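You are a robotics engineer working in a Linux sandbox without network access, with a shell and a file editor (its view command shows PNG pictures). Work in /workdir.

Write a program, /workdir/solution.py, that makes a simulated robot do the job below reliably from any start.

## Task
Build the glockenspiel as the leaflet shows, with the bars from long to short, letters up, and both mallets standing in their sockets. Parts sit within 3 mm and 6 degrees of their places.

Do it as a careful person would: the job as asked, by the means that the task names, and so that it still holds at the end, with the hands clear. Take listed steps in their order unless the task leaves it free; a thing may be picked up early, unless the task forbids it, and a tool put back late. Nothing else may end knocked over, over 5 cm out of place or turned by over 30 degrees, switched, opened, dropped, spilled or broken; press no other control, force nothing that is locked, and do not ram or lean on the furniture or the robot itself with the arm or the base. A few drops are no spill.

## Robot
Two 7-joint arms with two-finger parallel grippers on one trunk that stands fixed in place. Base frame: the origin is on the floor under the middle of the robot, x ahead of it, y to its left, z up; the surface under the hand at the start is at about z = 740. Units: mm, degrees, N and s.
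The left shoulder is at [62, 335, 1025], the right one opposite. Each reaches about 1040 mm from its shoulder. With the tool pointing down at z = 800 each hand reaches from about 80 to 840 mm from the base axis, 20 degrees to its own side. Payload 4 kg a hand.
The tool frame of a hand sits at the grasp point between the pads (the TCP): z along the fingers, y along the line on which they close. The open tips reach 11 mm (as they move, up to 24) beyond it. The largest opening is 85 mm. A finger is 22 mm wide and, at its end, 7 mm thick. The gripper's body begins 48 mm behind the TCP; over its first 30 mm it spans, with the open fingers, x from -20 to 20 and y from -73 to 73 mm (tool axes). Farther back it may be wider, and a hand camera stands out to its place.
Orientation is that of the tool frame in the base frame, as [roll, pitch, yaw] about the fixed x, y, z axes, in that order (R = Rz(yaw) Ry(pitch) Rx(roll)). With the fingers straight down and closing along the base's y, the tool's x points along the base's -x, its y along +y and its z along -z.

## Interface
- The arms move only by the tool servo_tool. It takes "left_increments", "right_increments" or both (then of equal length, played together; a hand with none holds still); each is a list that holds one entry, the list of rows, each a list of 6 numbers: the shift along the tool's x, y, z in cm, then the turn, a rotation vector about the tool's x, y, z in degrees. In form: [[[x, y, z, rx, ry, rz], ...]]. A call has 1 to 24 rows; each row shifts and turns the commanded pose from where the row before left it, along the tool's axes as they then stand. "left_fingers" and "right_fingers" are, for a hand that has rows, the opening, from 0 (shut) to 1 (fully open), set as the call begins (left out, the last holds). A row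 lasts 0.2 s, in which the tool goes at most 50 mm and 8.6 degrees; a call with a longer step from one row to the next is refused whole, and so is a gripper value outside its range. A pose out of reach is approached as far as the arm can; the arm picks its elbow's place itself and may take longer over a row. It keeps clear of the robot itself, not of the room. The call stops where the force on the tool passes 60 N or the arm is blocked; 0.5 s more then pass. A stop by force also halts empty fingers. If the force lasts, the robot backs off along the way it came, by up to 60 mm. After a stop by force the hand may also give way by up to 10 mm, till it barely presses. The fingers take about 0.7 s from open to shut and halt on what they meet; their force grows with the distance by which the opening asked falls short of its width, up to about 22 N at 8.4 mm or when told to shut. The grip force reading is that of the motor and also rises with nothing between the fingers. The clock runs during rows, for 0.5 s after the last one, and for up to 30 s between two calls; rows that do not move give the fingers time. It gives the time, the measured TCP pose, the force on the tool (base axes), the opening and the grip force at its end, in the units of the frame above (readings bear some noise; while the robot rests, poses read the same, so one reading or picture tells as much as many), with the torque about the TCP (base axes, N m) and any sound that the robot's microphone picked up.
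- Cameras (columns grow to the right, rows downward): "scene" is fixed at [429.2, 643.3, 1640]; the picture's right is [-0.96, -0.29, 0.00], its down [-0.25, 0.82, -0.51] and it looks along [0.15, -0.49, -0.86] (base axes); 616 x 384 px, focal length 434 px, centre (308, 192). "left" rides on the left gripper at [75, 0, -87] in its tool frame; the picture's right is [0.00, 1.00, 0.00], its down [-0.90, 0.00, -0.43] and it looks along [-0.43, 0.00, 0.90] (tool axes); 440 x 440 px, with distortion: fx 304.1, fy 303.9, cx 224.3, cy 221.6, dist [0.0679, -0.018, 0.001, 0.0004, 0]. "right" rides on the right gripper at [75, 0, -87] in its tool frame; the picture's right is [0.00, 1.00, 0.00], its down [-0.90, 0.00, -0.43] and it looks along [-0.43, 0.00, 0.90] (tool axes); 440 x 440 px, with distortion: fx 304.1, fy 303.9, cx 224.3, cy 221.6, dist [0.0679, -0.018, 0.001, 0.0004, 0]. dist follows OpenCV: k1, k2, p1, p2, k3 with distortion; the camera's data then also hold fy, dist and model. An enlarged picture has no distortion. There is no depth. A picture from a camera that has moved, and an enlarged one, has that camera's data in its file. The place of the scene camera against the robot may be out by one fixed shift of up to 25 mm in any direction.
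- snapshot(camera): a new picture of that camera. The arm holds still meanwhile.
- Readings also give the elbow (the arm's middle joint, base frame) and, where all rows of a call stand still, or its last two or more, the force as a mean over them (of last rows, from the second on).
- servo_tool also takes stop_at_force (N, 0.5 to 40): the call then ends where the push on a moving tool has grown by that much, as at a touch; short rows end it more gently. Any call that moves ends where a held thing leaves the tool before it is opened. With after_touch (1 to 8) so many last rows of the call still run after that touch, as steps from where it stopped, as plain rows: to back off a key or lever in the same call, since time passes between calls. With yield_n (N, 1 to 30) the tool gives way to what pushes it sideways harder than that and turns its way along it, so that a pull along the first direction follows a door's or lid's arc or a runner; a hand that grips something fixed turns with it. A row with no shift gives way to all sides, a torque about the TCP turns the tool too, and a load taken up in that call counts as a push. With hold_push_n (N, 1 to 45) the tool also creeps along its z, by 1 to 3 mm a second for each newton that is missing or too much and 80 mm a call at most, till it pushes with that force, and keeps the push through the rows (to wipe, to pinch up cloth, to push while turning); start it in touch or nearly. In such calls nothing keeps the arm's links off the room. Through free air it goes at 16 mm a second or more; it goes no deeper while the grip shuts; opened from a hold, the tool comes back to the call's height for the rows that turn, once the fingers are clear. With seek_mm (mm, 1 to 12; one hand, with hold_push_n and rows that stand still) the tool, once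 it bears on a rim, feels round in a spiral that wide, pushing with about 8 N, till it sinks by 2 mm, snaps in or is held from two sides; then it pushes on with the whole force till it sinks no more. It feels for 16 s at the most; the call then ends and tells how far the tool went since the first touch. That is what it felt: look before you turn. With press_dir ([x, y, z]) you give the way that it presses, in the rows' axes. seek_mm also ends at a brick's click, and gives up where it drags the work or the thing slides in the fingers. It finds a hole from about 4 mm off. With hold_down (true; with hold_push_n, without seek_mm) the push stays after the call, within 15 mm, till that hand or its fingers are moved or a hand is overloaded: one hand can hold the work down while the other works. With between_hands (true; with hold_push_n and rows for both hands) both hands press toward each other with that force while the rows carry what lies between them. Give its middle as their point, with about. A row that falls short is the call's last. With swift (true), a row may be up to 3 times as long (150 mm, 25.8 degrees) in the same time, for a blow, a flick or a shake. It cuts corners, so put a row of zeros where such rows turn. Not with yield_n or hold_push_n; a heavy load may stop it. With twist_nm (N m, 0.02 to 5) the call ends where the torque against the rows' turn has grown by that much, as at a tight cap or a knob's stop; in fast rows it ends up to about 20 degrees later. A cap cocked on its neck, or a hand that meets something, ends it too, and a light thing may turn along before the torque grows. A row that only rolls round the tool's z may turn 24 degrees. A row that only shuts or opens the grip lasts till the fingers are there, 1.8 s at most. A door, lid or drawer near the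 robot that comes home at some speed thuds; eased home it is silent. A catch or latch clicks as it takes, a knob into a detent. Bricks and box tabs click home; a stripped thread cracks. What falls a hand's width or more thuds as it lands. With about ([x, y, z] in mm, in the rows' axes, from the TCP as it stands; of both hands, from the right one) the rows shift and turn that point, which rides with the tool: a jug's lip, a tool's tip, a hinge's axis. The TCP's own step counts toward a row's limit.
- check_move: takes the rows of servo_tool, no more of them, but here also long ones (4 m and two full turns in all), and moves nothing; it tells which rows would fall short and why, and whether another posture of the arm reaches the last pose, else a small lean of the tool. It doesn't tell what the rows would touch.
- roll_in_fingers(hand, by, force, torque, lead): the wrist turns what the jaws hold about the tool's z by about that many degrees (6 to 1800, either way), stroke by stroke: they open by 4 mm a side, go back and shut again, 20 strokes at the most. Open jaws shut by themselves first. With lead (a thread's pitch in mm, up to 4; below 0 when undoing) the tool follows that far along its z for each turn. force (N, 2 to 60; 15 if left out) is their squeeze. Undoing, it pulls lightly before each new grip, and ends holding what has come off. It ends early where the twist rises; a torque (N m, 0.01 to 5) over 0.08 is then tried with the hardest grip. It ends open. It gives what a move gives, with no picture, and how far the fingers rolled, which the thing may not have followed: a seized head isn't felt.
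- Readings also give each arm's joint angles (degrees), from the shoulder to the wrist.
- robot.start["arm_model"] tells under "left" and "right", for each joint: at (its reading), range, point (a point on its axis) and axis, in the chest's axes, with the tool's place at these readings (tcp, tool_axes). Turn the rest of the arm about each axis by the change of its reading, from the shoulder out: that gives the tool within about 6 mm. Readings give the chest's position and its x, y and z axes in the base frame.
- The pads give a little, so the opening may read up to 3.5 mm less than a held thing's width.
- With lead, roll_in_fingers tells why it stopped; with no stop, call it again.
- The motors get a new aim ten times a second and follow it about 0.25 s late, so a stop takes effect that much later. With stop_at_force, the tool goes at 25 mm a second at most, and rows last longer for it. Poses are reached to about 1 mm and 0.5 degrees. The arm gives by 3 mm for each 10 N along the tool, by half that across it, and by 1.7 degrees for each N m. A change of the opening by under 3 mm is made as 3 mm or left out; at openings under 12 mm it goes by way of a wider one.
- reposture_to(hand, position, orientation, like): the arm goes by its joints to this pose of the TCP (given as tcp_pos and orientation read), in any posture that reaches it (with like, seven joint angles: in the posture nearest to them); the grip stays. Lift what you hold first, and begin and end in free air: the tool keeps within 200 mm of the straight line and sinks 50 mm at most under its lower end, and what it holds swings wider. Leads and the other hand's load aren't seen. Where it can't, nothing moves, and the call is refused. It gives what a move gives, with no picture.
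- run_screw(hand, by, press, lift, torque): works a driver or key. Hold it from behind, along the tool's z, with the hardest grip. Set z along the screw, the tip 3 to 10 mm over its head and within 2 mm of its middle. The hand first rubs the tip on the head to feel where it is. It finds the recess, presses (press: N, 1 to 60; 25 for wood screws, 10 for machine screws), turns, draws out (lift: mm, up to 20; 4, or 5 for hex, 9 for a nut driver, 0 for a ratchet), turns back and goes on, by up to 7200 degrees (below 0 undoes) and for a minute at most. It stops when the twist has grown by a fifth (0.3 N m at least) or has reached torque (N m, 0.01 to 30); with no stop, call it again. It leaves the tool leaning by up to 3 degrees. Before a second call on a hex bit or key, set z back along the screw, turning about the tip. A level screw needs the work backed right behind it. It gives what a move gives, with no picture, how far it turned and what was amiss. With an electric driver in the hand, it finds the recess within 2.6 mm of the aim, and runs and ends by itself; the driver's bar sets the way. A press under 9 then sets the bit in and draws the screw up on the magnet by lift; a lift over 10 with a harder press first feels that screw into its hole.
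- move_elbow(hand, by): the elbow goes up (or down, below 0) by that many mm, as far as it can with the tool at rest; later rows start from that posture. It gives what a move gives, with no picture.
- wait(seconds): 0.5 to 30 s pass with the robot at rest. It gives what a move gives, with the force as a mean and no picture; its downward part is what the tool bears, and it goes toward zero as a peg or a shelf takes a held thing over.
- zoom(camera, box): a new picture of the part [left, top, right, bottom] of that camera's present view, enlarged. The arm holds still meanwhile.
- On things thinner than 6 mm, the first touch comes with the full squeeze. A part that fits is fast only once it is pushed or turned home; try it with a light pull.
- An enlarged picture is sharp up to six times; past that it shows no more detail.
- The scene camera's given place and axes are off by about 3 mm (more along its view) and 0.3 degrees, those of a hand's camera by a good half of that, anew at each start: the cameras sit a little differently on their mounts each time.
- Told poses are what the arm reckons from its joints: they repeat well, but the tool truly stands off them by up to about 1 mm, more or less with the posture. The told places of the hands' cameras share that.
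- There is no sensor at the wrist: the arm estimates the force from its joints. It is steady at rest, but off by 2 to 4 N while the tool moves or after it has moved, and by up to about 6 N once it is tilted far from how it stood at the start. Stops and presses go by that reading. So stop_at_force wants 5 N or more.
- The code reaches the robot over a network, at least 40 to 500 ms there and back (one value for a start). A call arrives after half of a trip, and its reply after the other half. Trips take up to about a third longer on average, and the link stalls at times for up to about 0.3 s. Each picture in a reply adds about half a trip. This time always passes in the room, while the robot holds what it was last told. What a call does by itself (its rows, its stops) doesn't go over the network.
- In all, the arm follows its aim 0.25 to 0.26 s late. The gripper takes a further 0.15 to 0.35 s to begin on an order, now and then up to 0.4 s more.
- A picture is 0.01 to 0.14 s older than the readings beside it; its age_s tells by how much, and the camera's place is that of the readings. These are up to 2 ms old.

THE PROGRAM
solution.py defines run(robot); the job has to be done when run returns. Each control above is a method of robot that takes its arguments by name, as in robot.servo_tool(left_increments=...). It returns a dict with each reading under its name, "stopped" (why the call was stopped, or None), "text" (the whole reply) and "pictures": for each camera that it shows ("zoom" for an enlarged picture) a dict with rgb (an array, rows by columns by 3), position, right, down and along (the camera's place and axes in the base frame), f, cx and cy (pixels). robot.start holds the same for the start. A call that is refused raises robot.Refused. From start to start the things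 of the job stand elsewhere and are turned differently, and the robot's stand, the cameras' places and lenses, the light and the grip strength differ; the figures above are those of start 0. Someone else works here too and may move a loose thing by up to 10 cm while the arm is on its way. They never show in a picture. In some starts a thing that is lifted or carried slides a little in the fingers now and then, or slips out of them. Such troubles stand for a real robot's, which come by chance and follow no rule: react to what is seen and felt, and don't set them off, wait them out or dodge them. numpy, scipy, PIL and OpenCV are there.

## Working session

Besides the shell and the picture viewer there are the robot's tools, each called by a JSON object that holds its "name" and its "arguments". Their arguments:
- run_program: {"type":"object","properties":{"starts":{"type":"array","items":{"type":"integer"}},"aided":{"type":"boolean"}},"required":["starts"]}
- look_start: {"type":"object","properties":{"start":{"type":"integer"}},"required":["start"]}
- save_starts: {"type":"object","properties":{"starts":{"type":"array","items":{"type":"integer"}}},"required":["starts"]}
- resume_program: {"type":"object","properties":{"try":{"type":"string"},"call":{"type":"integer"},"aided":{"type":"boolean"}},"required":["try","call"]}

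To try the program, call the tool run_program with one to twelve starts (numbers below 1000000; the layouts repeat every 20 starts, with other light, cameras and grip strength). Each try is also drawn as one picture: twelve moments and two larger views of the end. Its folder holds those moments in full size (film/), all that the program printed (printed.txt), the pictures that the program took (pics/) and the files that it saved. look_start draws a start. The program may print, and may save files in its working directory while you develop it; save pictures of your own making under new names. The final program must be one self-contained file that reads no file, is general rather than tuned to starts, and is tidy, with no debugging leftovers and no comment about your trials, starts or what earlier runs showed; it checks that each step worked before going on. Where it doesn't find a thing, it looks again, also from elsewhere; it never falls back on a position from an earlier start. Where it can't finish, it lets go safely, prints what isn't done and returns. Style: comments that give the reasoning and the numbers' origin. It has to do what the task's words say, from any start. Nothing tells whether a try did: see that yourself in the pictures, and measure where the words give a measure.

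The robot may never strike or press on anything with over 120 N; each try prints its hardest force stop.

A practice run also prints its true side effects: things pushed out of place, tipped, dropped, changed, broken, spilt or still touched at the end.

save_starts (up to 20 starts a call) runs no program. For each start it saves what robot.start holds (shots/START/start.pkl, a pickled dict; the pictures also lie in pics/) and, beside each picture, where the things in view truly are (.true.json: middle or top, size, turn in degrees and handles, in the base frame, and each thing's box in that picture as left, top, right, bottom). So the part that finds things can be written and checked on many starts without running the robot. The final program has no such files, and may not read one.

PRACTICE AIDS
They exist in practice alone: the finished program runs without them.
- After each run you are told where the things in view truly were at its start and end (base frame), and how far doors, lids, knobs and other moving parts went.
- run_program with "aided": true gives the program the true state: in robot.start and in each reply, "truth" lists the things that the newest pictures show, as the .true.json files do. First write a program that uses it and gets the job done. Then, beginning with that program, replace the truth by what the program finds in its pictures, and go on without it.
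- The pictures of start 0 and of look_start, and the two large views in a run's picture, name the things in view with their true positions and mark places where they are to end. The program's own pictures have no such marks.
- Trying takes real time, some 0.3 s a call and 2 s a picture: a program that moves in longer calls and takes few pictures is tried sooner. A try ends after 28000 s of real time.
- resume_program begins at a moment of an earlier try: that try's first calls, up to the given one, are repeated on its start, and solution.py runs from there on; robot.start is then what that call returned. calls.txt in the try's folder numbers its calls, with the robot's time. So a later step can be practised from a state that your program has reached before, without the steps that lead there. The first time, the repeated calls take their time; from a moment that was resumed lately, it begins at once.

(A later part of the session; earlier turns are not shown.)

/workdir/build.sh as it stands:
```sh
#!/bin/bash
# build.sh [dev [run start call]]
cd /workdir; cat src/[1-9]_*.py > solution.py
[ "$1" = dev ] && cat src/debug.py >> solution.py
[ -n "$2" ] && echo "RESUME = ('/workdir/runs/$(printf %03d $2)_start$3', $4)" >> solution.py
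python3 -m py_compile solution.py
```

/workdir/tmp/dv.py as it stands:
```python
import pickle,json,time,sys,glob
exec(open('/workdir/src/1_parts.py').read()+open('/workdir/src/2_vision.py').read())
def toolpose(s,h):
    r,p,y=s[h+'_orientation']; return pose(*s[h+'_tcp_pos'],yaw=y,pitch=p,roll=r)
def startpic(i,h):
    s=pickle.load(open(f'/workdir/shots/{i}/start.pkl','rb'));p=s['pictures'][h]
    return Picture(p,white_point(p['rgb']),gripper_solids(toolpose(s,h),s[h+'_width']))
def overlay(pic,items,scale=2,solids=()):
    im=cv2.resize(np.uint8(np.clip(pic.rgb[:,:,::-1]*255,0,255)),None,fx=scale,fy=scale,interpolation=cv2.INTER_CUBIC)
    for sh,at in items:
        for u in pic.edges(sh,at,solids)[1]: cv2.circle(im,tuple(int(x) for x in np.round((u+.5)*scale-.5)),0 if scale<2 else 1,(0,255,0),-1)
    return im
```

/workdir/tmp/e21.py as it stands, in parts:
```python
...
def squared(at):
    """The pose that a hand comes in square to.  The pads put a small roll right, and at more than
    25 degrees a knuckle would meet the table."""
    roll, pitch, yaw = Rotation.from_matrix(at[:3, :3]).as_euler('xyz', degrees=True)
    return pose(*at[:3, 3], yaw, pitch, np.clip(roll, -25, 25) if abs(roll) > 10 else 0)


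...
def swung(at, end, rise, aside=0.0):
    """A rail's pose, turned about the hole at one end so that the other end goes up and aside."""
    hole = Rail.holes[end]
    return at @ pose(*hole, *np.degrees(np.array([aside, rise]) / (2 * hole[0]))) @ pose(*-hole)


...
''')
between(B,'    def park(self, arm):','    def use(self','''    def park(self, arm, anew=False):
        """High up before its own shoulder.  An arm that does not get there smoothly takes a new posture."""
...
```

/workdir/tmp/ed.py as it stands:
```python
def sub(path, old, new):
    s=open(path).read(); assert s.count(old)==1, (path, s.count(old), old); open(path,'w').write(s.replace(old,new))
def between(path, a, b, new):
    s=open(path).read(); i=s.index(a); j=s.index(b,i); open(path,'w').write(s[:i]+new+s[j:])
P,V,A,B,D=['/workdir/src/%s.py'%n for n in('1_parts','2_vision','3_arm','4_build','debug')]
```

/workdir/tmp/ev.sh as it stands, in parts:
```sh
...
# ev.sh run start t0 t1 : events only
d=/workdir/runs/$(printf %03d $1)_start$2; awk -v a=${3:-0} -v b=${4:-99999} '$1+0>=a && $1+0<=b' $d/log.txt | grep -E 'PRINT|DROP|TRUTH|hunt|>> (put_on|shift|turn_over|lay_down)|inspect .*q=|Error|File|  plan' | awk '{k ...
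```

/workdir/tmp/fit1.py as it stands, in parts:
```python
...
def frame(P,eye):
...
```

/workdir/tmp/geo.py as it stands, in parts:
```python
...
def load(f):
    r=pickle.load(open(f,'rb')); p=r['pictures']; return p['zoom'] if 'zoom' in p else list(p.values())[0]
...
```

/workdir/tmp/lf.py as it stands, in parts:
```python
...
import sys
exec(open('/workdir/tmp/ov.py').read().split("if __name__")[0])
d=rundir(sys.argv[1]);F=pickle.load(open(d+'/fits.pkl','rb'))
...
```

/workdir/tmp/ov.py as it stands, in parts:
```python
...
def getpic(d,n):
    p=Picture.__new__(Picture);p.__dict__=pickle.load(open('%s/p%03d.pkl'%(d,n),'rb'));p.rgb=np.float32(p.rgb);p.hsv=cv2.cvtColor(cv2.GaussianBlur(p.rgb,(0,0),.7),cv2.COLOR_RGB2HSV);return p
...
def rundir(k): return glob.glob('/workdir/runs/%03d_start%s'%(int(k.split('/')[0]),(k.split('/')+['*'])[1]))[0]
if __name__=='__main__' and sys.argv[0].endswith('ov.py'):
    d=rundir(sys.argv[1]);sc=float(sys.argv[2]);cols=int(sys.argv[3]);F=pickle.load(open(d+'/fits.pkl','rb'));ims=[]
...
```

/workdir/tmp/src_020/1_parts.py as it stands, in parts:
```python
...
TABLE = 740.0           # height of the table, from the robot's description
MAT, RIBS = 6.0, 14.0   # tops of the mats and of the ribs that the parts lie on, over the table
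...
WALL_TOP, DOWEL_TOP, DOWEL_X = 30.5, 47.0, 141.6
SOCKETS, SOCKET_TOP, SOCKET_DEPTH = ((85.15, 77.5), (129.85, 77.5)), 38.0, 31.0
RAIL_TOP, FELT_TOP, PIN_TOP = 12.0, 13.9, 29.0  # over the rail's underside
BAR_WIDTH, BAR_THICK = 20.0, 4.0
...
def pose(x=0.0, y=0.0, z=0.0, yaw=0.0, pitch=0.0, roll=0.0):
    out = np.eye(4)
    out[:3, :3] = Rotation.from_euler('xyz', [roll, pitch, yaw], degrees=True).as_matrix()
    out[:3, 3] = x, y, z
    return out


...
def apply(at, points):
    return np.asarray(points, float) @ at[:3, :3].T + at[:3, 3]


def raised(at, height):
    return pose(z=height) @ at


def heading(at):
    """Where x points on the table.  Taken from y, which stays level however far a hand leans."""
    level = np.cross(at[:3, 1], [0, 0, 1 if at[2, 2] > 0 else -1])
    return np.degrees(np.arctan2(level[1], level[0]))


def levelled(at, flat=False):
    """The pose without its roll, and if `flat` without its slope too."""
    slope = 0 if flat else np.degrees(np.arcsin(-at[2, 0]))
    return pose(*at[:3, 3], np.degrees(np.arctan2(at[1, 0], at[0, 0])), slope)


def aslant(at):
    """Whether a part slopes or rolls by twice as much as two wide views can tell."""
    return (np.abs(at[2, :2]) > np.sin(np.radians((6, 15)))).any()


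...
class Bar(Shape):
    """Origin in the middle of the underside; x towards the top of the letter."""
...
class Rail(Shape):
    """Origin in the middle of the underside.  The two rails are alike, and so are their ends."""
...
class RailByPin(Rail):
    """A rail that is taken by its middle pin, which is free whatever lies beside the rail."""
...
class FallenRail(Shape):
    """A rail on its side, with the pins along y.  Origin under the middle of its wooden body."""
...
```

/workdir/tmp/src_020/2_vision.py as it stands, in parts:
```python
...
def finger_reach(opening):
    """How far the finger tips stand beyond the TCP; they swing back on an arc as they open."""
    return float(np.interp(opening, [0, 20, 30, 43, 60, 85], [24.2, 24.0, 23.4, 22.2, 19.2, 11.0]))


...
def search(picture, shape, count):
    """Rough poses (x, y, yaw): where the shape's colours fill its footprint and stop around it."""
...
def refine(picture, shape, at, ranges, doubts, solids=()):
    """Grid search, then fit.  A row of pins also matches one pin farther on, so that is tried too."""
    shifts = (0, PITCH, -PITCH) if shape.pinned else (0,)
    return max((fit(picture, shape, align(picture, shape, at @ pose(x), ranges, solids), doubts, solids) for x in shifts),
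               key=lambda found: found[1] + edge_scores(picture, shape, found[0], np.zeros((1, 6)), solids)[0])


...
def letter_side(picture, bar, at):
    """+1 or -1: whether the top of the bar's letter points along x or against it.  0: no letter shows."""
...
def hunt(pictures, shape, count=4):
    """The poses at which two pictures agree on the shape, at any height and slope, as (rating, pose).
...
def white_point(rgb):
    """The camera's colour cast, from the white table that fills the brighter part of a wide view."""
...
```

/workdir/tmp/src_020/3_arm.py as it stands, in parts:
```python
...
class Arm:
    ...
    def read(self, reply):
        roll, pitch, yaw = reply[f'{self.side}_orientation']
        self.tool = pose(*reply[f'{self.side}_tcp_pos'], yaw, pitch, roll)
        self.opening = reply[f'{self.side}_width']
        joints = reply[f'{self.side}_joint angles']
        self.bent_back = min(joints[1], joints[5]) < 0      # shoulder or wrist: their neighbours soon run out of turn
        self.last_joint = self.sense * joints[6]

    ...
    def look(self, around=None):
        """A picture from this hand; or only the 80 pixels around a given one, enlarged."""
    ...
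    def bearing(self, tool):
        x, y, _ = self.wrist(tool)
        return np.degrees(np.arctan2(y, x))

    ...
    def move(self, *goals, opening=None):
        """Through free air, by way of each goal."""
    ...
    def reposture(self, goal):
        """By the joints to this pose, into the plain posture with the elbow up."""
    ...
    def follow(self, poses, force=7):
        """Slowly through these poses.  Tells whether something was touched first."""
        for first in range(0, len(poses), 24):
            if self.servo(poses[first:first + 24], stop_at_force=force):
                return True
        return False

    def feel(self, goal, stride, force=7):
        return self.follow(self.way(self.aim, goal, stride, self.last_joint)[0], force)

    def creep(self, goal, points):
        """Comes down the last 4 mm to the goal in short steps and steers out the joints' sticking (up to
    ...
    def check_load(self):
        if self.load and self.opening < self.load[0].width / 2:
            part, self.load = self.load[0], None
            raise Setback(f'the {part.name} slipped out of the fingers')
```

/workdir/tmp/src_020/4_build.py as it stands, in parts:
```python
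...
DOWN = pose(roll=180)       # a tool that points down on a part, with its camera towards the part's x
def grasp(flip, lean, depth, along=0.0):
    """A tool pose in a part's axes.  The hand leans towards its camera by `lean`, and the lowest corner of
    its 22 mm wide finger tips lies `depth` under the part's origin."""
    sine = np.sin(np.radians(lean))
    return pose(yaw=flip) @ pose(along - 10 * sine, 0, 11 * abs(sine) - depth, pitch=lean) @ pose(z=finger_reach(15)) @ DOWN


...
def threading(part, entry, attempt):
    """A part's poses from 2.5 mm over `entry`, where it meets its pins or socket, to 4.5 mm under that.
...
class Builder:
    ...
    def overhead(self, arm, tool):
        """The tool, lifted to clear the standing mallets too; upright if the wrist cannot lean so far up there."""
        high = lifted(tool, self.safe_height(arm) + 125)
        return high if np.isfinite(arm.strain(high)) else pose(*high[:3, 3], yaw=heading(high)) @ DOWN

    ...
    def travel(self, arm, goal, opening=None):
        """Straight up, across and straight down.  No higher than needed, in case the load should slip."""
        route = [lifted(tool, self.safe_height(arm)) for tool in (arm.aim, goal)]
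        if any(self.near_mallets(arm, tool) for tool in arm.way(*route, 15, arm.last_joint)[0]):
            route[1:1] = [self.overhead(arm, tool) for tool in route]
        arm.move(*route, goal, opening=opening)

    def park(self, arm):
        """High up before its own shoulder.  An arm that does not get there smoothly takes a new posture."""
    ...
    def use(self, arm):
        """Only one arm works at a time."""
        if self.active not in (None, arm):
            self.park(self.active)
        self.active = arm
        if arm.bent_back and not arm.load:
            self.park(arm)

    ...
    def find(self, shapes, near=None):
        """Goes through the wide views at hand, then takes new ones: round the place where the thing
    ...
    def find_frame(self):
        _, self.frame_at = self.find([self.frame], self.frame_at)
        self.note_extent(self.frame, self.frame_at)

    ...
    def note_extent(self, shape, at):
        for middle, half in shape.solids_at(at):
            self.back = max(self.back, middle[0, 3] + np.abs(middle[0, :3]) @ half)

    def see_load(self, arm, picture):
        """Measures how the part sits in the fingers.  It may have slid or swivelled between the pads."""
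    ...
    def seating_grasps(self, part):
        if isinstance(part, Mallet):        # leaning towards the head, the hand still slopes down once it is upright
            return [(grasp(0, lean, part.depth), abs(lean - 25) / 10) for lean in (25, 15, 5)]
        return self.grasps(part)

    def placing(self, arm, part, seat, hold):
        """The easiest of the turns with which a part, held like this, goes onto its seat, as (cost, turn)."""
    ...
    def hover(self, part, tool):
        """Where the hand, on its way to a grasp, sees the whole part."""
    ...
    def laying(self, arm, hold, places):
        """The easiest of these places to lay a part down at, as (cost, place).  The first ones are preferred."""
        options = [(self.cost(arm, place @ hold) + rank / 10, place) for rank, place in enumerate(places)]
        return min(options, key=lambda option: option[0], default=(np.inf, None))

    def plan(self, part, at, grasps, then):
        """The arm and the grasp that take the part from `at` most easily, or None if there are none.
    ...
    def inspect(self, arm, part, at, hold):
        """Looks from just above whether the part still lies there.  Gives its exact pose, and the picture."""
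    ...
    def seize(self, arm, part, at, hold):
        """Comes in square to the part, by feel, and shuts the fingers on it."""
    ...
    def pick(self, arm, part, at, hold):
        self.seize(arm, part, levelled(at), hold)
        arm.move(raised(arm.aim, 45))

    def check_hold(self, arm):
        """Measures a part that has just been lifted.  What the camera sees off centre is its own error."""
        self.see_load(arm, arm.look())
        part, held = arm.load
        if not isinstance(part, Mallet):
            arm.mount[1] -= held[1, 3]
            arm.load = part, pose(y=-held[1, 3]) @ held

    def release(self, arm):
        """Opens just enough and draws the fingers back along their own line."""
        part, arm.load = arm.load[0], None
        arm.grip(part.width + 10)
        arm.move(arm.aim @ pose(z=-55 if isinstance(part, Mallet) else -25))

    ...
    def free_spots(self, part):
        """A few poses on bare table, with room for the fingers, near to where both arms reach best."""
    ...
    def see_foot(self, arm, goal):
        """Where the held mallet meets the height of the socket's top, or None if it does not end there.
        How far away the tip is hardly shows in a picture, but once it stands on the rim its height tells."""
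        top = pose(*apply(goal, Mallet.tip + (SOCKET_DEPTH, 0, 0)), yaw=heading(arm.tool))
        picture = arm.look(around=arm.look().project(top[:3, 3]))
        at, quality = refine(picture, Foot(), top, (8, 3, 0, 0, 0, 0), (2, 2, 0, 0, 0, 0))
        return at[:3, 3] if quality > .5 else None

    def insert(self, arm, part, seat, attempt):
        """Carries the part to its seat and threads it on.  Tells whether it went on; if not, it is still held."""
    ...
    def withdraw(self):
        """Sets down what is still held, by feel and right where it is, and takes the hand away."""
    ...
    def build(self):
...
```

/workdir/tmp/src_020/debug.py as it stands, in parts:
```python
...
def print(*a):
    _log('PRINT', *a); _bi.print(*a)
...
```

```bash
cd /workdir && python3 - <<'EOF'
s=open('tmp/e21.py').read()
s=s[:s.index("between(B,'    def park(self, arm):'")]
s+=r"""
sub(P,'from itertools import product\n','from contextlib import contextmanager\nfrom itertools import product\n')
sub(A,'''class Arm:
''','''@contextmanager
def tolerated():
    \"\"\"Reports a setback and goes on.\"\"\"
    try:
        yield
    except Setback as setback:
        print(setback)


class Arm:
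''')
sub(A,'''        self.white = white_point(''','''        self.parking = pose(470, np.sign(self.shoulder[1]) * 460, TABLE + 260) @ DOWN    # high up before its shoulder
        self.white = white_point(''')
sub(B,'''DOWN = pose(roll=180)       # a tool that points down on a part, with its camera towards the part's x
''','')
sub(A,'''class Setback(Exception):''','''DOWN = pose(roll=180)       # a tool that points down on a part, with its camera towards the part's x


class Setback(Exception):''')
sub(B,'''        self.refuted = []       # where a close look did not find it
''','''        self.refuted = []       # where a close look did not find it
        self.taken_at = None    # the tool's pose when it last picked a part up
''')
between(B,'    def park(self, arm):','    def use(self','''    def park(self, arm):
        \"\"\"An arm that does not get to its parking place smoothly takes a new posture.\"\"\"
        with tolerated():
            if arm.bent_back:
                arm.move(self.overhead(arm, arm.aim))
            else:
                self.travel(arm, arm.parking @ pose(yaw=-arm.bearing(arm.parking) - np.clip(arm.last_joint, -60, 60)))
            if not arm.bent_back:
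                return
        with tolerated():
            arm.reposture(arm.parking)

''')
sub(B,'''                    if score < .55 or any(x < 30 and y < 9 for x, y, *_ in apart):
''','''                    refuted = sum(np.linalg.norm((at - other)[:3, 3]) < 15 for other in self.refuted)
                    if score < .55 or refuted > 2 or any(x < 30 and y < 9 for x, y, *_ in apart):
''')
sub(B,'(12, 0, 6, 0, 14, 0)','(12, 0, 6, 0, 20, 0)')
between(B,'    def grasps(self, part, along=0.0):','    def seating_grasps','''    def depth(self, part):
        \"\"\"A bar that is not known to lie free is held by its own sides only: another one may lie under it.\"\"\"
        return 1 if isinstance(part, Bar) and self.rest is None else part.depth

    def grasps(self, part, along=0.0):
        \"\"\"The grasps that suit a part, each with a cost: a leaning hand reaches farther but holds less well.\"\"\"
        if isinstance(part, FallenRail):    # round the middle pin, 5 mm clear of the felt, and down to a touch
            return [(grasp(90, lean, 3, 8 + 5 + 11 + lean / 6), abs(lean - 10) / 10) for lean in (20, 10, 0)]
        return [(grasp(flip, lean, self.depth(part), along * (flip % 180 == 0)),
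                 abs(lean) / (6 if isinstance(part, Rail) else 10) + (lean > 0))
                for flip in part.flips for lean in (0, -10, -20, -28, -35, 10, 20)]

''')
sub(B,'self.hover(part, levelled(at) @ hold), opening','self.hover(part, squared(at) @ hold), opening')
sub(B,'''        if quality < (.7 if lies_well else .55):    # what lies among other things has a less clean outline
''','''        # What lies among other things has a less clean outline, but two wide views have already agreed on it.
        if quality < (.7 if lies_well else .4 if np.linalg.norm((seen - at)[:3, 3]) < 5 else .55):
            self.refuted.append(at)
''')
sub(B,'''        self.seize(arm, part, levelled(at), hold)
''','''        self.seize(arm, part, squared(at), hold)
        self.taken_at = arm.aim
''')
between(B,'    def lay_down(self, arm, places):','    # ------------------------------------------------------------ putting it on','''    def rib_places(self):
        return [home @ pose(yaw=turn) for home in self.homes for turn in (0, 180)]

    def lay_down(self, arm, places):
        \"\"\"Lays the held part down, by feel, at the easiest of these places.  Tells whether one was in reach.\"\"\"
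        part, held = arm.load
        hold = part.landing @ np.linalg.inv(held)
        cost, place = self.laying(arm, hold, places)
        if np.isinf(cost):
            return False
        self.travel(arm, raised(place @ hold, 32))
        if not arm.feel(raised(place @ hold, 8), 4):
            arm.feel(raised(place @ hold, -1.5), 1.2)
        arm.check_load()
        self.rest = self.last_seen = place
        self.release(arm)
        return True

    def put_back(self, arm):
        \"\"\"Lets go of the held part, by feel, where it was taken.\"\"\"
        self.travel(arm, raised(self.taken_at, 45))
        arm.feel(self.taken_at, 2)
        self.rest, self.last_seen = None, arm.tool
        self.release(arm)

    def shift(self, part, at, along, ribs_first):
        \"\"\"Moves a part to where it can be taken well: to the ribs, which give the fingers a deep hold, or to a
        free spot on the table.  Tells whether an arm could reach both the part and such a place.\"\"\"
        shape = RailByPin() if isinstance(part, Rail) else part
        for on_ribs in (ribs_first, not ribs_first):
            places = self.rib_places() if on_ribs else self.free_spots(part)
            if choice := self.plan(shape, squared(at), self.grasps(shape, along),
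                                   lambda arm, hold: self.laying(arm, shape.landing @ hold, places)[0]):
                arm, hold = choice
                self.pick(arm, shape, self.inspect(arm, shape, at, hold)[0], hold)
                if not self.lay_down(arm, places):
                    self.put_back(arm)
                return True
        return False

    def turn_over(self, bar, at):
        \"\"\"A bar that lies on its face goes from hand to hand: one takes it near an end and lets it hang,
        and the other takes it from the front.  Tells whether one of the arms could reach it for that.\"\"\"
        choice = self.plan(bar, at, [(grasp(flip, 0, self.depth(bar), -31), 0) for flip in (0, 180)], lambda arm, hold: 0)
        if not choice:
            return False
        giver, hold = choice
        taker, = (arm for arm in self.arms if arm is not giver)
        self.pick(giver, bar, self.inspect(giver, bar, at, hold)[0], hold)
        self.park(giver)
        # Both hands lie 5 degrees short of level, cameras down.  This posture keeps the elbows up and off the furniture.
        posture, hold = (0, 45, 0, 115, -85, 90, 0), grasp(0, -10, bar.depth)
        giver.reposture(pose(460, 0, TABLE + 260, yaw=90 * np.sign(giver.shoulder[1]), pitch=85) @ DOWN, posture)
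        try:
            front = self.see_load(giver, giver.look()) @ pose(z=BAR_THICK, roll=180)
            front = front @ pose(yaw=180 * (front[2, 0] > 0))
            taker.reposture(front @ pose(z=140) @ hold, posture)
            taker.move(front @ pose(z=65) @ hold, opening=bar.width + 14)
            picture = taker.look()
            front, quality = refine(picture, bar, front, (6, 6, 0, 0, 0, 3), (4, 4, 4, 0, 1, 1))
            side = letter_side(picture, bar, front)
            if quality < .6 or not side:
                raise Setback(f'the front of the {bar.name} does not show')
            self.seize(taker, bar, front, hold)
            taker.load, self.active = (bar, taker.load[1] @ pose(yaw=90 - 90 * side)), taker
            self.release(giver)
        finally:
            idle = giver if self.active is taker else taker
            idle.move(idle.aim @ pose(z=-70), opening=bar.width + 14)
            for arm in (idle, self.active):
                arm.reposture(arm.parking)
        return True

    def fetch(self, part, seat, attempt):
        \"\"\"Finds the part and takes it in a grasp that also suits its seat.  Tells whether it is in hand: a part
        that lies badly is first laid down better.\"\"\"
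        shape, at = self.find([part, FallenRail()] if isinstance(part, Rail) else [part], self.last_seen)
        self.note_extent(shape, at)
        self.last_seen = at
        flat = shape is part and not aslant(at)
        if attempt == 0 and flat and abs(at[2, 3] - TABLE - part.rests[0]) < 5:
            self.rest = raised(levelled(at), TABLE + part.rests[0] - at[2, 3])
            self.homes.insert(0, self.rest)
        # The tries vary, so that none is stuck with what hindered the last: a rib or a pin in the fingers' way,
        # a part that only seems to lie well enough, or something else that has come to lie at its home.
        along, direct, ribs_first = (0, 0, -25, 25)[attempt % 4], flat and attempt % 2, attempt < 6
        known = [self.rest] if self.rest is not None else self.homes if direct else []
        self.rest = next((place for place in known if flat and np.linalg.norm((at - place)[:3, 3]) < 15), None)
        if self.rest is not None:       # height and slope are known better than they are seen
            at = pose(*at[:2, 3], yaw=heading(at) - heading(self.rest)) @ pose(*-self.rest[:2, 3]) @ self.rest
        elif not (direct and isinstance(part, Bar)) and self.shift(shape, at, along, ribs_first):
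            return False
        elif not flat:
            raise Setback(f'the {part.name} cannot be moved to a free spot')
        for _ in range(2):              # the close look may show the letter the other way round
            choice = self.plan(part, at, self.seating_grasps(part), lambda arm, hold: self.placing(arm, part, seat, hold)[0])
            if not choice:
                break
            arm, hold = choice
            at, picture = self.inspect(arm, part, at, hold)
            side = letter_side(picture, part, at) if isinstance(part, Bar) else 1
            if side > 0:
                self.pick(arm, part, at, hold)
                self.check_hold(arm)
                return True
            if side == 0:
                if self.turn_over(part, at):
                    return True
                break
            at = at @ pose(yaw=180)
        if not self.shift(part, at, along, ribs_first=False):       # no arm reaches both the part and its seat
            raise Setback(f'the {part.name} is out of reach')
        return False

''')
between(B,'    def thread(self, arm, goal, attempt):','    def see_foot(','''    def swing_on(self, arm, level):
        \"\"\"The wrist's play alone puts a rail's far end off by more than its chamfer catches.  So with one end on
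        its dowel, the other is lowered while it swings to and fro.  Tells whether the rail then lies level;
        if an end still stood on its dowel, pushing on would wedge the other.\"\"\"
        end = 0
        for aside in (3, 4.5, 6):
            hold = np.linalg.inv(arm.load[1])
            way = [swung(level, end, 6.5 - 7 * t, aside * np.sin(6 * np.pi * t)) @ hold for t in np.linspace(0, 1, 24)]
            if arm.follow(way, 9):
                return False
            arm.check_load()
            heights = apply(self.see_load(arm, arm.look()), Rail.holes)[:, 2]
            if np.ptp(heights) < 4:     # an end on its dowel is 9 mm higher than the other
                return True
            end = heights.argmin()
        return False

    def thread(self, arm, goal, attempt):
        \"\"\"Lowers the held part over its pins or into its socket.  Tells whether it got far enough down.\"\"\"
        part, held = arm.load
        hold, is_rail = np.linalg.inv(held), isinstance(part, Rail)
        # Heights over the seat: where the part meets its pins or socket, how far down it is sent, how far it has to get.
        if isinstance(part, Mallet):
            points, entry, end, needed = part.tip[None], SOCKET_DEPTH, -6, 8
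        elif is_rail:       # a rail that is let go before it is down may jam aslant
            points, entry, end, needed = part.holes, DOWEL_TOP - WALL_TOP, -3.5, 3
        else:               # the bars lie 4.5 mm apart, so the finger tips have to stay over the neighbour's top
            corners = apply(goal @ hold, [(x, y, finger_reach(BAR_WIDTH)) for x in (-11, 11) for y in (-17, 17)])
            under = TABLE + part.seat[2, 3] - corners[:, 2].min()
            points, entry = part.holes, PIN_TOP - FELT_TOP
            end, needed = max(under, 2) + BAR_THICK + .5, entry - 3
        way = threading(raised(goal, entry), circling=is_rail or attempt > 0)
        tools = [(swung(at, 0, 6.5) if is_rail else at) @ hold for at in way]
        arm.move(*([raised(tools[0], 28)] if arm.aim[2, 3] > tools[0][2, 3] + 15 else []), raised(tools[0], 7))
        trim = arm.creep(tools[0], apply(held, points[:1] if is_rail else points))
        if not arm.follow([trim @ tool for tool in tools[1:]], 9) and (not is_rail or self.swing_on(arm, trim @ way[-1])):
            arm.feel(trim @ raised(goal, end) @ np.linalg.inv(arm.load[1]), 1.2, 9)
        arm.check_load()
        at = arm.tool @ held if isinstance(part, Mallet) else self.see_load(arm, arm.look())
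        error = apply(at, points) - apply(goal, points)
        down = (error[:, 2] < needed).all() and np.linalg.norm(error[:, :2], axis=1).max() < 3
        if not down and not isinstance(part, Mallet):       # pulled up aslant, it would wedge and lift the frame
            arm.move(raised(goal, entry + 2) @ np.linalg.inv(arm.load[1]))
        return down

''')
sub(B,'''            arm.move(raised(arm.aim, 45))
        return down
''','''            arm.move(raised(arm.aim, 45))
            if abs((arm.load[1] @ hold)[2, 0]) > np.sin(np.radians(5)):
                raise Setback(f'the {part.name} has swivelled in the fingers')
        return down
''')
sub(B,'''        try:
            self.release(arm)
            for tool in (view,''','''        with tolerated():
            self.release(arm)
            for tool in (view,''')
sub(B,'''                    return True
        except Setback as setback:
            print(setback)
        self.find_frame()''','''                    return True
        self.find_frame()''')
between(B,'        self.last_seen = self.rest = None\n        if not isinstance(part, Rail)','        for attempt in range(14)','''        self.last_seen, self.rest, self.refuted = None, None, []
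        if not any(type(other) is type(part) for other, _ in self.frame.fitted):
            self.homes = []
        searches = 0
''')
between(B,'''                held_part, held = arm.load
''','''            elif arm.opening < 25''','''                known = ([] if rest is None else [rest]) + self.rib_places()
                if not (self.lay_down(arm, known) or self.lay_down(arm, self.free_spots(arm.load[0]))):
                    self.put_back(arm)
''')
between(B,'    def withdraw(self):','    def build(self):','''    def withdraw(self):
        \"\"\"Lets go of what is still held, and takes the hand away.\"\"\"
        if self.active.load:
            with tolerated():
                self.put_back(self.active)
        self.park(self.active)

''')
sub(D,"home = raised(levelled(at, flat=True), TABLE + RIBS - at[2, 3])","home = raised(levelled(at), TABLE + RIBS - at[2, 3])")
sub(D,"'shows_seated', 'thread',","'shows_seated', 'thread', 'swing_on', 'put_back',")
"""
open('tmp/e21.py','w').write(s)
EOF
python3 tmp/e21.py && ./build.sh dev && grep -n 'levelled\|self.home\b' src/[1-4]*.py
```

```text
src/1_parts.py:80:def levelled(at):
src/2_vision.py:285:        found.append((np.mean(scores) * (min(scores) > .3), at if aslant(at) else levelled(at)))
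src/4_build.py:451:            self.rest = raised(levelled(at), TABLE + part.rests[0] - at[2, 3])
```

```bash
cd /workdir && nproc && cat > tmp/t7.py <<'EOF'
# t7.py run/start... : recompute the bar hunts that have a TRUTH line
import sys,re
exec(open('/workdir/tmp/ov.py').read().split("if __name__")[0])
from multiprocessing import Pool
def _p(T): return '[%.0f %.0f %.0f|%.0f %.0f %.0f]' % (*T[:3, 3], *Rotation.from_matrix(T[:3, :3]).as_euler('xyz', degrees=True))
jobs=[]
for k in sys.argv[1:]:
    d=rundir(k);L=open(d+'/log.txt').read().split('\n');seen=set()
    for i,l in enumerate(L):
        m=re.search(r'hunt \[(\d+), (\d+)\] (\d+) mm \w+ bar(.*)',l)
        if not m: continue
        tr=next((x for x in L[i+1:i+400] if 'TRUTH' in x or 'inspect' in x),'')
        t=re.search(r"\[([^]]*)\].*'tilt': (\d+)",tr); t=(t[1].replace('.0','').replace(',',''),t[2]) if t else None
        old=max([float(x) for x in re.findall(r' (\d\.\d\d) \[',m[4])]+[0])
        if (m[3],t,old>.55) in seen: continue
        seen.add((m[3],t,old>.55)); jobs.append((k,d,int(m[1]),int(m[2]),(130-int(m[3]))//5,old,t))
def go(j):
    k,d,a,b,i,old,t=j;cv2.setNumThreads(1)
    r=sorted(hunt([getpic(d,a),getpic(d,b)],Bar(i)),key=lambda x:-x[0])
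    return '%s %d L%d old %.2f new %s truth %s'%(k,a,130-5*i,old,'%.2f %s'%(r[0][0],_p(r[0][1])) if r else '-',t)
with Pool(4) as p: print('\n'.join(p.map(go,jobs)))
EOF
time python3 tmp/t7.py 20/18 18/14 18/1
```

```text
2
20/18 32 L130 old 1.00 new 1.00 [559 115 737|0 0 165] truth ('557 114 742', '180')
20/18 35 L130 old 0.88 new 0.88 [526 273 752|0 0 2] truth ('524 271 756', '180')
20/18 47 L125 old 1.00 new 0.88 [452 207 741|0 0 105] truth ('451 206 748', '0')
20/18 50 L125 old 0.70 new 0.69 [366 268 748|0 0 1] truth ('366 267 756', '0')
20/18 68 L115 old 0.97 new 0.99 [478 25 769|20 30 109] truth ('478 26 774', '39')
20/18 72 L115 old 0.00 new 0.00 [517 233 736|0 0 3] truth ('475 33 776', '97')
20/18 84 L115 old 0.62 new 0.62 [522 227 773|-1 27 1] truth ('475 33 776', '97')
20/18 259 L110 old 0.00 new - truth ('508 251 758', '10')
20/18 261 L110 old 0.99 new 0.99 [507 252 752|4 9 154] truth ('508 251 758', '10')
20/18 265 L110 old 0.00 new - truth ('463 274 753', '5')
20/18 267 L110 old 1.00 new 1.00 [462 276 750|0 0 161] truth ('463 274 753', '5')
20/18 270 L110 old 1.00 new 1.00 [524 379 751|0 0 3] truth ('522 378 756', '0')
20/18 282 L105 old 0.88 new 0.89 [416 166 752|0 0 136] truth ('414 164 754', '9')
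20/18 286 L105 old 0.69 new 0.69 [424 173 748|0 0 131] truth ('422 171 753', '8')
20/18 289 L105 old 0.90 new 0.90 [364 367 754|0 0 4] truth ('361 368 756', '0')
20/18 299 L100 old 1.00 new 1.00 [532 168 753|0 0 -1] truth ('530 166 756', '0')
20/18 311 L95 old 0.32 new 0.45 [365 -60 776|-50 -3 177] truth ('370 219 756', '180')
20/18 323 L95 old 0.99 new 0.98 [370 220 751|0 0 7] truth ('370 219 756', '180')
20/18 335 L90 old 0.62 new 0.62 [515 293 749|0 0 173] truth ('514 292 756', '0')
20/18 345 L85 old 0.74 new 0.75 [360 205 750|0 0 141] truth ('358 204 756', '180')
20/18 354 L85 old 0.78 new 0.78 [398 76 737|0 0 164] truth ('397 75 742', '0')
20/18 364 L80 old 0.00 new 0.00 [474 56 746|0 0 96] truth ('490 209 754', '9')
20/18 366 L80 old 0.99 new 1.00 [489 212 751|0 0 46] truth ('490 209 754', '9')
20/18 370 L80 old 0.32 new 0.32 [474 56 742|0 0 96] truth ('487 210 753', '9')
20/18 372 L80 old 0.98 new 0.98 [486 212 750|0 0 47] truth ('487 210 753', '9')
20/18 375 L80 old 1.00 new 1.00 [532 225 752|0 0 1] truth ('530 224 756', '0')
18/14 48 L130 old 1.00 new 1.00 [726 110 736|0 0 160] truth None
18/14 61 L125 old 0.49 new 0.64 [721 38 785|51 0 100] truth None
18/14 268 L125 old 0.60 new 0.62 [723 40 788|54 1 100] truth None
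real	0m39.736s
user	1m15.466s
sys	0m1.984s
```

```bash
cd /workdir && ./build.sh dev && echo "DROPS = {1}; FLIPS = {2, 4, 8}" >> solution.py
```

```text
(no output)
```

{"name": "run_program", "arguments": {"starts": [8,13,7,9], "aided": true}}

```text
start 8: the program ran to its end; ended at 3374 s after 1636 calls; force stops 0; side effects: none; picture: runs/021_start8/film.png
truly, at the start (base frame, mm): glockenspiel frame middle [457.0, 106.0, 763.0], turned 77.0 degrees; pin rail middle [535.0, -162.0, 768.0], turned -1.0 degrees; pin rail middle [534.0, -212.0, 768.0], turned -1.0 degrees; long red chime bar middle [587.0, 419.0, 756.0], turned -90.0 degrees; long orange chime bar middle [423.0, 419.0, 756.0], turned -90.0 degrees; long yellow chime bar middle [454.0, -107.0, 756.0], turned -91.0 degrees; long green chime bar middle [423.0, 319.0, 756.0], turned -90.0 degrees; teal chime bar middle [587.0, 519.0, 756.0], turned -90.0 degrees; blue chime bar middle [423.0, 519.0, 756.0], turned -90.0 degrees; purple chime bar middle [587.0, 319.0, 756.0], turned -90.0 degrees; short red chime bar middle [423.0, 369.0, 756.0], turned -90.0 degrees; short orange chime bar middle [587.0, 469.0, 756.0], turned -90.0 degrees; short yellow chime bar middle [423.0, 469.0, 756.0], turned -90.0 degrees; short green chime bar middle [587.0, 369.0, 756.0], turned -90.0 degrees; wooden mallet middle [529.0, -264.0, 757.0], turned -91.0 degrees; wooden mallet middle [528.0, -309.0, 757.0], turned -91.0 degrees
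truly, at the end (base frame, mm): glockenspiel frame middle [401.0, 158.0, 769.0], turned 98.0 degrees; pin rail middle [395.0, 156.0, 790.0], turned 95.0 degrees; pin rail middle [452.0, 164.0, 790.0], turned 101.0 degrees; long red chime bar middle [440.0, 39.0, 787.0], turned 98.0 degrees; long orange chime bar middle [436.0, 63.0, 788.0], turned 98.0 degrees; long yellow chime bar middle [465.0, -349.0, 742.0], turned 90.0 degrees; long green chime bar middle [430.0, 111.0, 790.0], turned 98.0 degrees; teal chime bar middle [426.0, 136.0, 791.0], turned 98.0 degrees; blue chime bar middle [423.0, 160.0, 792.0], turned 98.0 degrees; purple chime bar middle [419.0, 184.0, 793.0], turned 99.0 degrees; short red chime bar middle [416.0, 208.0, 794.0], turned 98.0 degrees; short orange chime bar middle [413.0, 232.0, 795.0], turned 98.0 degrees; short yellow chime bar middle [409.0, 257.0, 796.0], turned 98.0 degrees; short green chime bar middle [406.0, 281.0, 797.0], turned 98.0 degrees; wooden mallet middle [335.0, 229.0, 844.0], turned -99.0 degrees; wooden mallet middle [329.0, 274.0, 845.0], turned 19.0 degrees
the pin rail no longer lies where it was seen
the pin rail slipped out of the fingers
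the 130 mm red bar is still in hand
the 120 mm yellow bar slipped out of the fingers
the 120 mm yellow bar no longer lies where it was seen
something is in the way of the fingers at the 120 mm yellow bar
something is in the way of the fingers at the 120 mm yellow bar
something is in the way of the fingers at the 120 mm yellow bar
something is in the way of the fingers at the 120 mm yellow bar
something is in the way of the fingers at the 120 mm yellow bar
something is in the way of the fingers at the 120 mm yellow bar
something is in the way of the fingers at the 120 mm yellow bar
the fingers missed the 120 mm yellow bar
something is in the way of the fingers at the 120 mm yellow bar
something is in the way of the fingers at the 120 mm yellow bar
something is in the way of the fingers at the 120 mm yellow bar
something is in the way of the fingers at the 120 mm yellow bar
something is in the way of the fingers at the 120 mm yellow bar
the 100 mm purple bar is still in hand
the 100 mm purple bar is not to be made out in the fingers
the 100 mm purple bar is not to be made out in the fingers
the 100 mm purple bar is not to be made out in the fingers
the 100 mm purple bar slipped out of the fingers
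the 100 mm purple bar is not to be made out in the fingers
the right arm fell short of a pose: stopped in row 1 (right hand): the held thing left the tool; the commanded pose is now the measured one
the 100 mm purple bar slipped out of the fingers
the 100 mm purple bar is not to be made out in the fingers
the 100 mm purple bar is not to be made out in the fingers
the 100 mm purple bar is not to be made out in the fingers
the 80 mm green bar slipped out of the fingers
the mallet does not sit right
the mallet does not go on
the mallet does not go on
the mallet does not go on
the mallet does not go on
the mallet does not go on
the mallet slipped out of the fingers
something is in the way of the fingers at the mallet
something is in the way of the fingers at the mallet
something is in the way of the fingers at the mallet
the mallet no longer lies where it was seen
the mallet no longer lies where it was seen
the mallet no longer lies where it was seen
Not put on: mallet, mallet

start 13: the program ran to its end; ended at 774 s after 269 calls; force stops 0; side effects: none; picture: runs/021_start13/film.png
truly, at the start (base frame, mm): glockenspiel frame middle [374.0, -63.0, 763.0], turned -121.0 degrees; pin rail middle [383.0, -325.0, 768.0], turned 0.0 degrees; pin rail middle [383.0, -375.0, 768.0], turned 0.0 degrees; long red chime bar middle [476.0, 269.0, 756.0], turned -87.0 degrees; long orange chime bar middle [312.0, 259.0, 756.0], turned -87.0 degrees; long yellow chime bar middle [301.0, -272.0, 756.0], turned -90.0 degrees; long green chime bar middle [318.0, 159.0, 756.0], turned -87.0 degrees; teal chime bar middle [470.0, 369.0, 756.0], turned -87.0 degrees; blue chime bar middle [306.0, 359.0, 756.0], turned -87.0 degrees; purple chime bar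 middle [482.0, 169.0, 756.0], turned -87.0 degrees; short red chime bar middle [315.0, 209.0, 756.0], turned -87.0 degrees; short orange chime bar middle [473.0, 319.0, 756.0], turned -87.0 degrees; short yellow chime bar middle [309.0, 309.0, 756.0], turned -87.0 degrees; short green chime bar middle [479.0, 219.0, 756.0], turned -87.0 degrees; wooden mallet middle [381.0, -427.0, 757.0], turned -90.0 degrees; wooden mallet middle [381.0, -472.0, 757.0], turned -90.0 degrees
truly, at the end (base frame, mm): glockenspiel frame middle [374.0, -62.0, 763.0], turned -121.0 degrees; pin rail middle [384.0, -374.0, 768.0], turned -180.0 degrees; pin rail middle [375.0, -237.0, 759.0], turned 19.0 degrees; long red chime bar middle [476.0, 269.0, 756.0], turned -87.0 degrees; long orange chime bar middle [312.0, 259.0, 756.0], turned -87.0 degrees; long yellow chime bar middle [301.0, -272.0, 756.0], turned -90.0 degrees; long green chime bar middle [318.0, 159.0, 756.0], turned -87.0 degrees; teal chime bar middle [469.0, 376.0, 756.0], turned -69.0 degrees; blue chime bar middle [306.0, 359.0, 756.0], turned -87.0 degrees; purple chime bar middle [482.0, 169.0, 756.0], turned -87.0 degrees; short red chime bar middle [315.0, 209.0, 756.0], turned -87.0 degrees; short orange chime bar middle [473.0, 319.0, 756.0], turned -87.0 degrees; short yellow chime bar middle [309.0, 309.0, 756.0], turned -87.0 degrees; short green chime bar middle [479.0, 219.0, 756.0], turned -87.0 degrees; wooden mallet middle [381.0, -427.0, 757.0], turned -90.0 degrees; wooden mallet middle [381.0, -472.0, 757.0], turned -90.0 degrees
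the pin rail slipped out of the fingers
the frame is not to be seen
the pin rail slipped out of the fingers
the frame is not to be seen
Not put on: pin rail, 130 mm red bar, 125 mm orange bar, 120 mm yellow bar, 115 mm green bar, 110 mm teal bar, 105 mm blue bar, 100 mm purple bar, 95 mm red bar, 90 mm orange bar, 85 mm yellow bar, 80 mm green bar, mallet, mallet

start 7: the program ran to its end; ended at 2515 s after 1215 calls; force stops 0; side effects: none; picture: runs/021_start7/film.png
truly, at the start (base frame, mm): glockenspiel frame middle [504.0, -47.0, 763.0], turned -36.0 degrees; pin rail middle [468.0, -329.0, 768.0], turned -7.0 degrees; pin rail middle [498.0, -373.0, 768.0], turned -8.0 degrees; long red chime bar middle [598.0, 271.0, 756.0], turned -90.0 degrees; long orange chime bar middle [434.0, 271.0, 756.0], turned -90.0 degrees; long yellow chime bar middle [430.0, -260.0, 756.0], turned -98.0 degrees; long green chime bar middle [434.0, 171.0, 756.0], turned -90.0 degrees; teal chime bar middle [598.0, 371.0, 756.0], turned -90.0 degrees; blue chime bar middle [434.0, 371.0, 756.0], turned -90.0 degrees; purple chime bar middle [598.0, 171.0, 756.0], turned -90.0 degrees; short red chime bar middle [434.0, 221.0, 756.0], turned -90.0 degrees; short orange chime bar middle [598.0, 321.0, 756.0], turned -90.0 degrees; short yellow chime bar middle [434.0, 321.0, 756.0], turned -90.0 degrees; short green chime bar middle [598.0, 221.0, 756.0], turned -90.0 degrees; wooden mallet middle [488.0, -424.0, 757.0], turned -98.0 degrees; wooden mallet middle [482.0, -469.0, 757.0], turned -98.0 degrees
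truly, at the end (base frame, mm): glockenspiel frame middle [504.0, -47.0, 763.0], turned -36.0 degrees; pin rail middle [474.0, -89.0, 784.0], turned -33.0 degrees; pin rail middle [508.0, -42.0, 784.0], turned 141.0 degrees; long red chime bar middle [392.0, 6.0, 786.0], turned -36.0 degrees; long orange chime bar middle [412.0, -8.0, 786.0], turned -36.0 degrees; long yellow chime bar middle [431.0, -22.0, 786.0], turned -36.0 degrees; long green chime bar middle [451.0, -37.0, 786.0], turned -36.0 degrees; teal chime bar middle [471.0, -52.0, 786.0], turned -36.0 degrees; blue chime bar middle [491.0, -66.0, 786.0], turned -36.0 degrees; purple chime bar middle [438.0, 174.0, 756.0], turned -90.0 degrees; short red chime bar middle [531.0, -94.0, 786.0], turned -36.0 degrees; short orange chime bar middle [550.0, -108.0, 786.0], turned -35.0 degrees; short yellow chime bar middle [570.0, -122.0, 786.0], turned -36.0 degrees; short green chime bar middle [590.0, -138.0, 786.0], turned -35.0 degrees; wooden mallet middle [644.0, -79.0, 834.0], turned -24.0 degrees; wooden mallet middle [607.0, -53.0, 834.0], turned 21.0 degrees
the pin rail slipped out of the fingers
the right arm fell short of a pose: out of reach
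the right arm fell short of a pose: out of reach
the right arm refused a posture: it found no way there; nothing moved
the pin rail is still in hand
the 130 mm red bar is still in hand
the left arm refused a posture: it found no way there; nothing moved
the 100 mm purple bar is not to be made out in the fingers
the 100 mm purple bar is not to be made out in the fingers
the 100 mm purple bar is not to be made out in the fingers
the 100 mm purple bar is not to be made out in the fingers
the right arm refused a posture: it found no way there; nothing moved
the 100 mm purple bar is not to be made out in the fingers
the 100 mm purple bar is not to be made out in the fingers
the 100 mm purple bar is not to be made out in the fingers
the right arm refused a posture: it found no way there; nothing moved
the 100 mm purple bar is not to be made out in the fingers
the 100 mm purple bar is not to be made out in the fingers
the 100 mm purple bar is not to be made out in the fingers
the 100 mm purple bar is not to be made out in the fingers
the 80 mm green bar does not go on
the mallet does not go on
the fingers missed the mallet
the mallet does not sit right
the mallet is not to be seen
the mallet is not to be seen
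Not put on: mallet, mallet

start 9: the program ran to its end; ended at 507 s after 199 calls; force stops 0; side effects: none; picture: runs/021_start9/film.png
truly, at the start (base frame, mm): glockenspiel frame middle [394.0, -107.0, 763.0], turned 179.0 degrees; pin rail middle [401.0, -317.0, 768.0], turned 3.0 degrees; pin rail middle [403.0, -367.0, 768.0], turned 3.0 degrees; long red chime bar middle [500.0, 263.0, 756.0], turned -89.0 degrees; long orange chime bar middle [336.0, 259.0, 756.0], turned -89.0 degrees; long yellow chime bar middle [316.0, -268.0, 756.0], turned -87.0 degrees; long green chime bar middle [338.0, 159.0, 756.0], turned -89.0 degrees; teal chime bar middle [497.0, 363.0, 756.0], turned -89.0 degrees; blue chime bar middle [333.0, 359.0, 756.0], turned -89.0 degrees; purple chime bar middle [502.0, 163.0, 756.0], turned -89.0 degrees; short red chime bar middle [337.0, 209.0, 756.0], turned -89.0 degrees; short orange chime bar middle [498.0, 313.0, 756.0], turned -89.0 degrees; short yellow chime bar middle [335.0, 309.0, 756.0], turned -89.0 degrees; short green chime bar middle [501.0, 213.0, 756.0], turned -89.0 degrees; wooden mallet middle [403.0, -420.0, 757.0], turned -87.0 degrees; wooden mallet middle [405.0, -465.0, 757.0], turned -87.0 degrees
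truly, at the end (base frame, mm): glockenspiel frame middle [390.0, -179.0, 773.0], turned 154.0 degrees; pin rail middle [403.0, -366.0, 768.0], turned -177.0 degrees; pin rail middle [420.0, -204.0, 747.0], turned 3.0 degrees; long red chime bar middle [500.0, 263.0, 756.0], turned -89.0 degrees; long orange chime bar middle [336.0, 259.0, 756.0], turned -89.0 degrees; long yellow chime bar middle [316.0, -268.0, 756.0], turned -87.0 degrees; long green chime bar middle [338.0, 159.0, 756.0], turned -89.0 degrees; teal chime bar middle [497.0, 363.0, 756.0], turned -89.0 degrees; blue chime bar middle [333.0, 359.0, 756.0], turned -89.0 degrees; purple chime bar middle [502.0, 163.0, 756.0], turned -89.0 degrees; short red chime bar middle [337.0, 209.0, 756.0], turned -89.0 degrees; short orange chime bar middle [498.0, 313.0, 756.0], turned -89.0 degrees; short yellow chime bar middle [335.0, 309.0, 756.0], turned -89.0 degrees; short green chime bar middle [501.0, 213.0, 756.0], turned -89.0 degrees; wooden mallet middle [403.0, -420.0, 757.0], turned -87.0 degrees; wooden mallet middle [405.0, -465.0, 757.0], turned -87.0 degrees
the pin rail slipped out of the fingers
the pin rail slipped out of the fingers
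the frame is not to be seen
the frame is not to be seen
Not put on: pin rail, 130 mm red bar, 125 mm orange bar, 120 mm yellow bar, 115 mm green bar, 110 mm teal bar, 105 mm blue bar, 100 mm purple bar, 95 mm red bar, 90 mm orange bar, 85 mm yellow bar, 80 mm green bar, mallet, mallet
```

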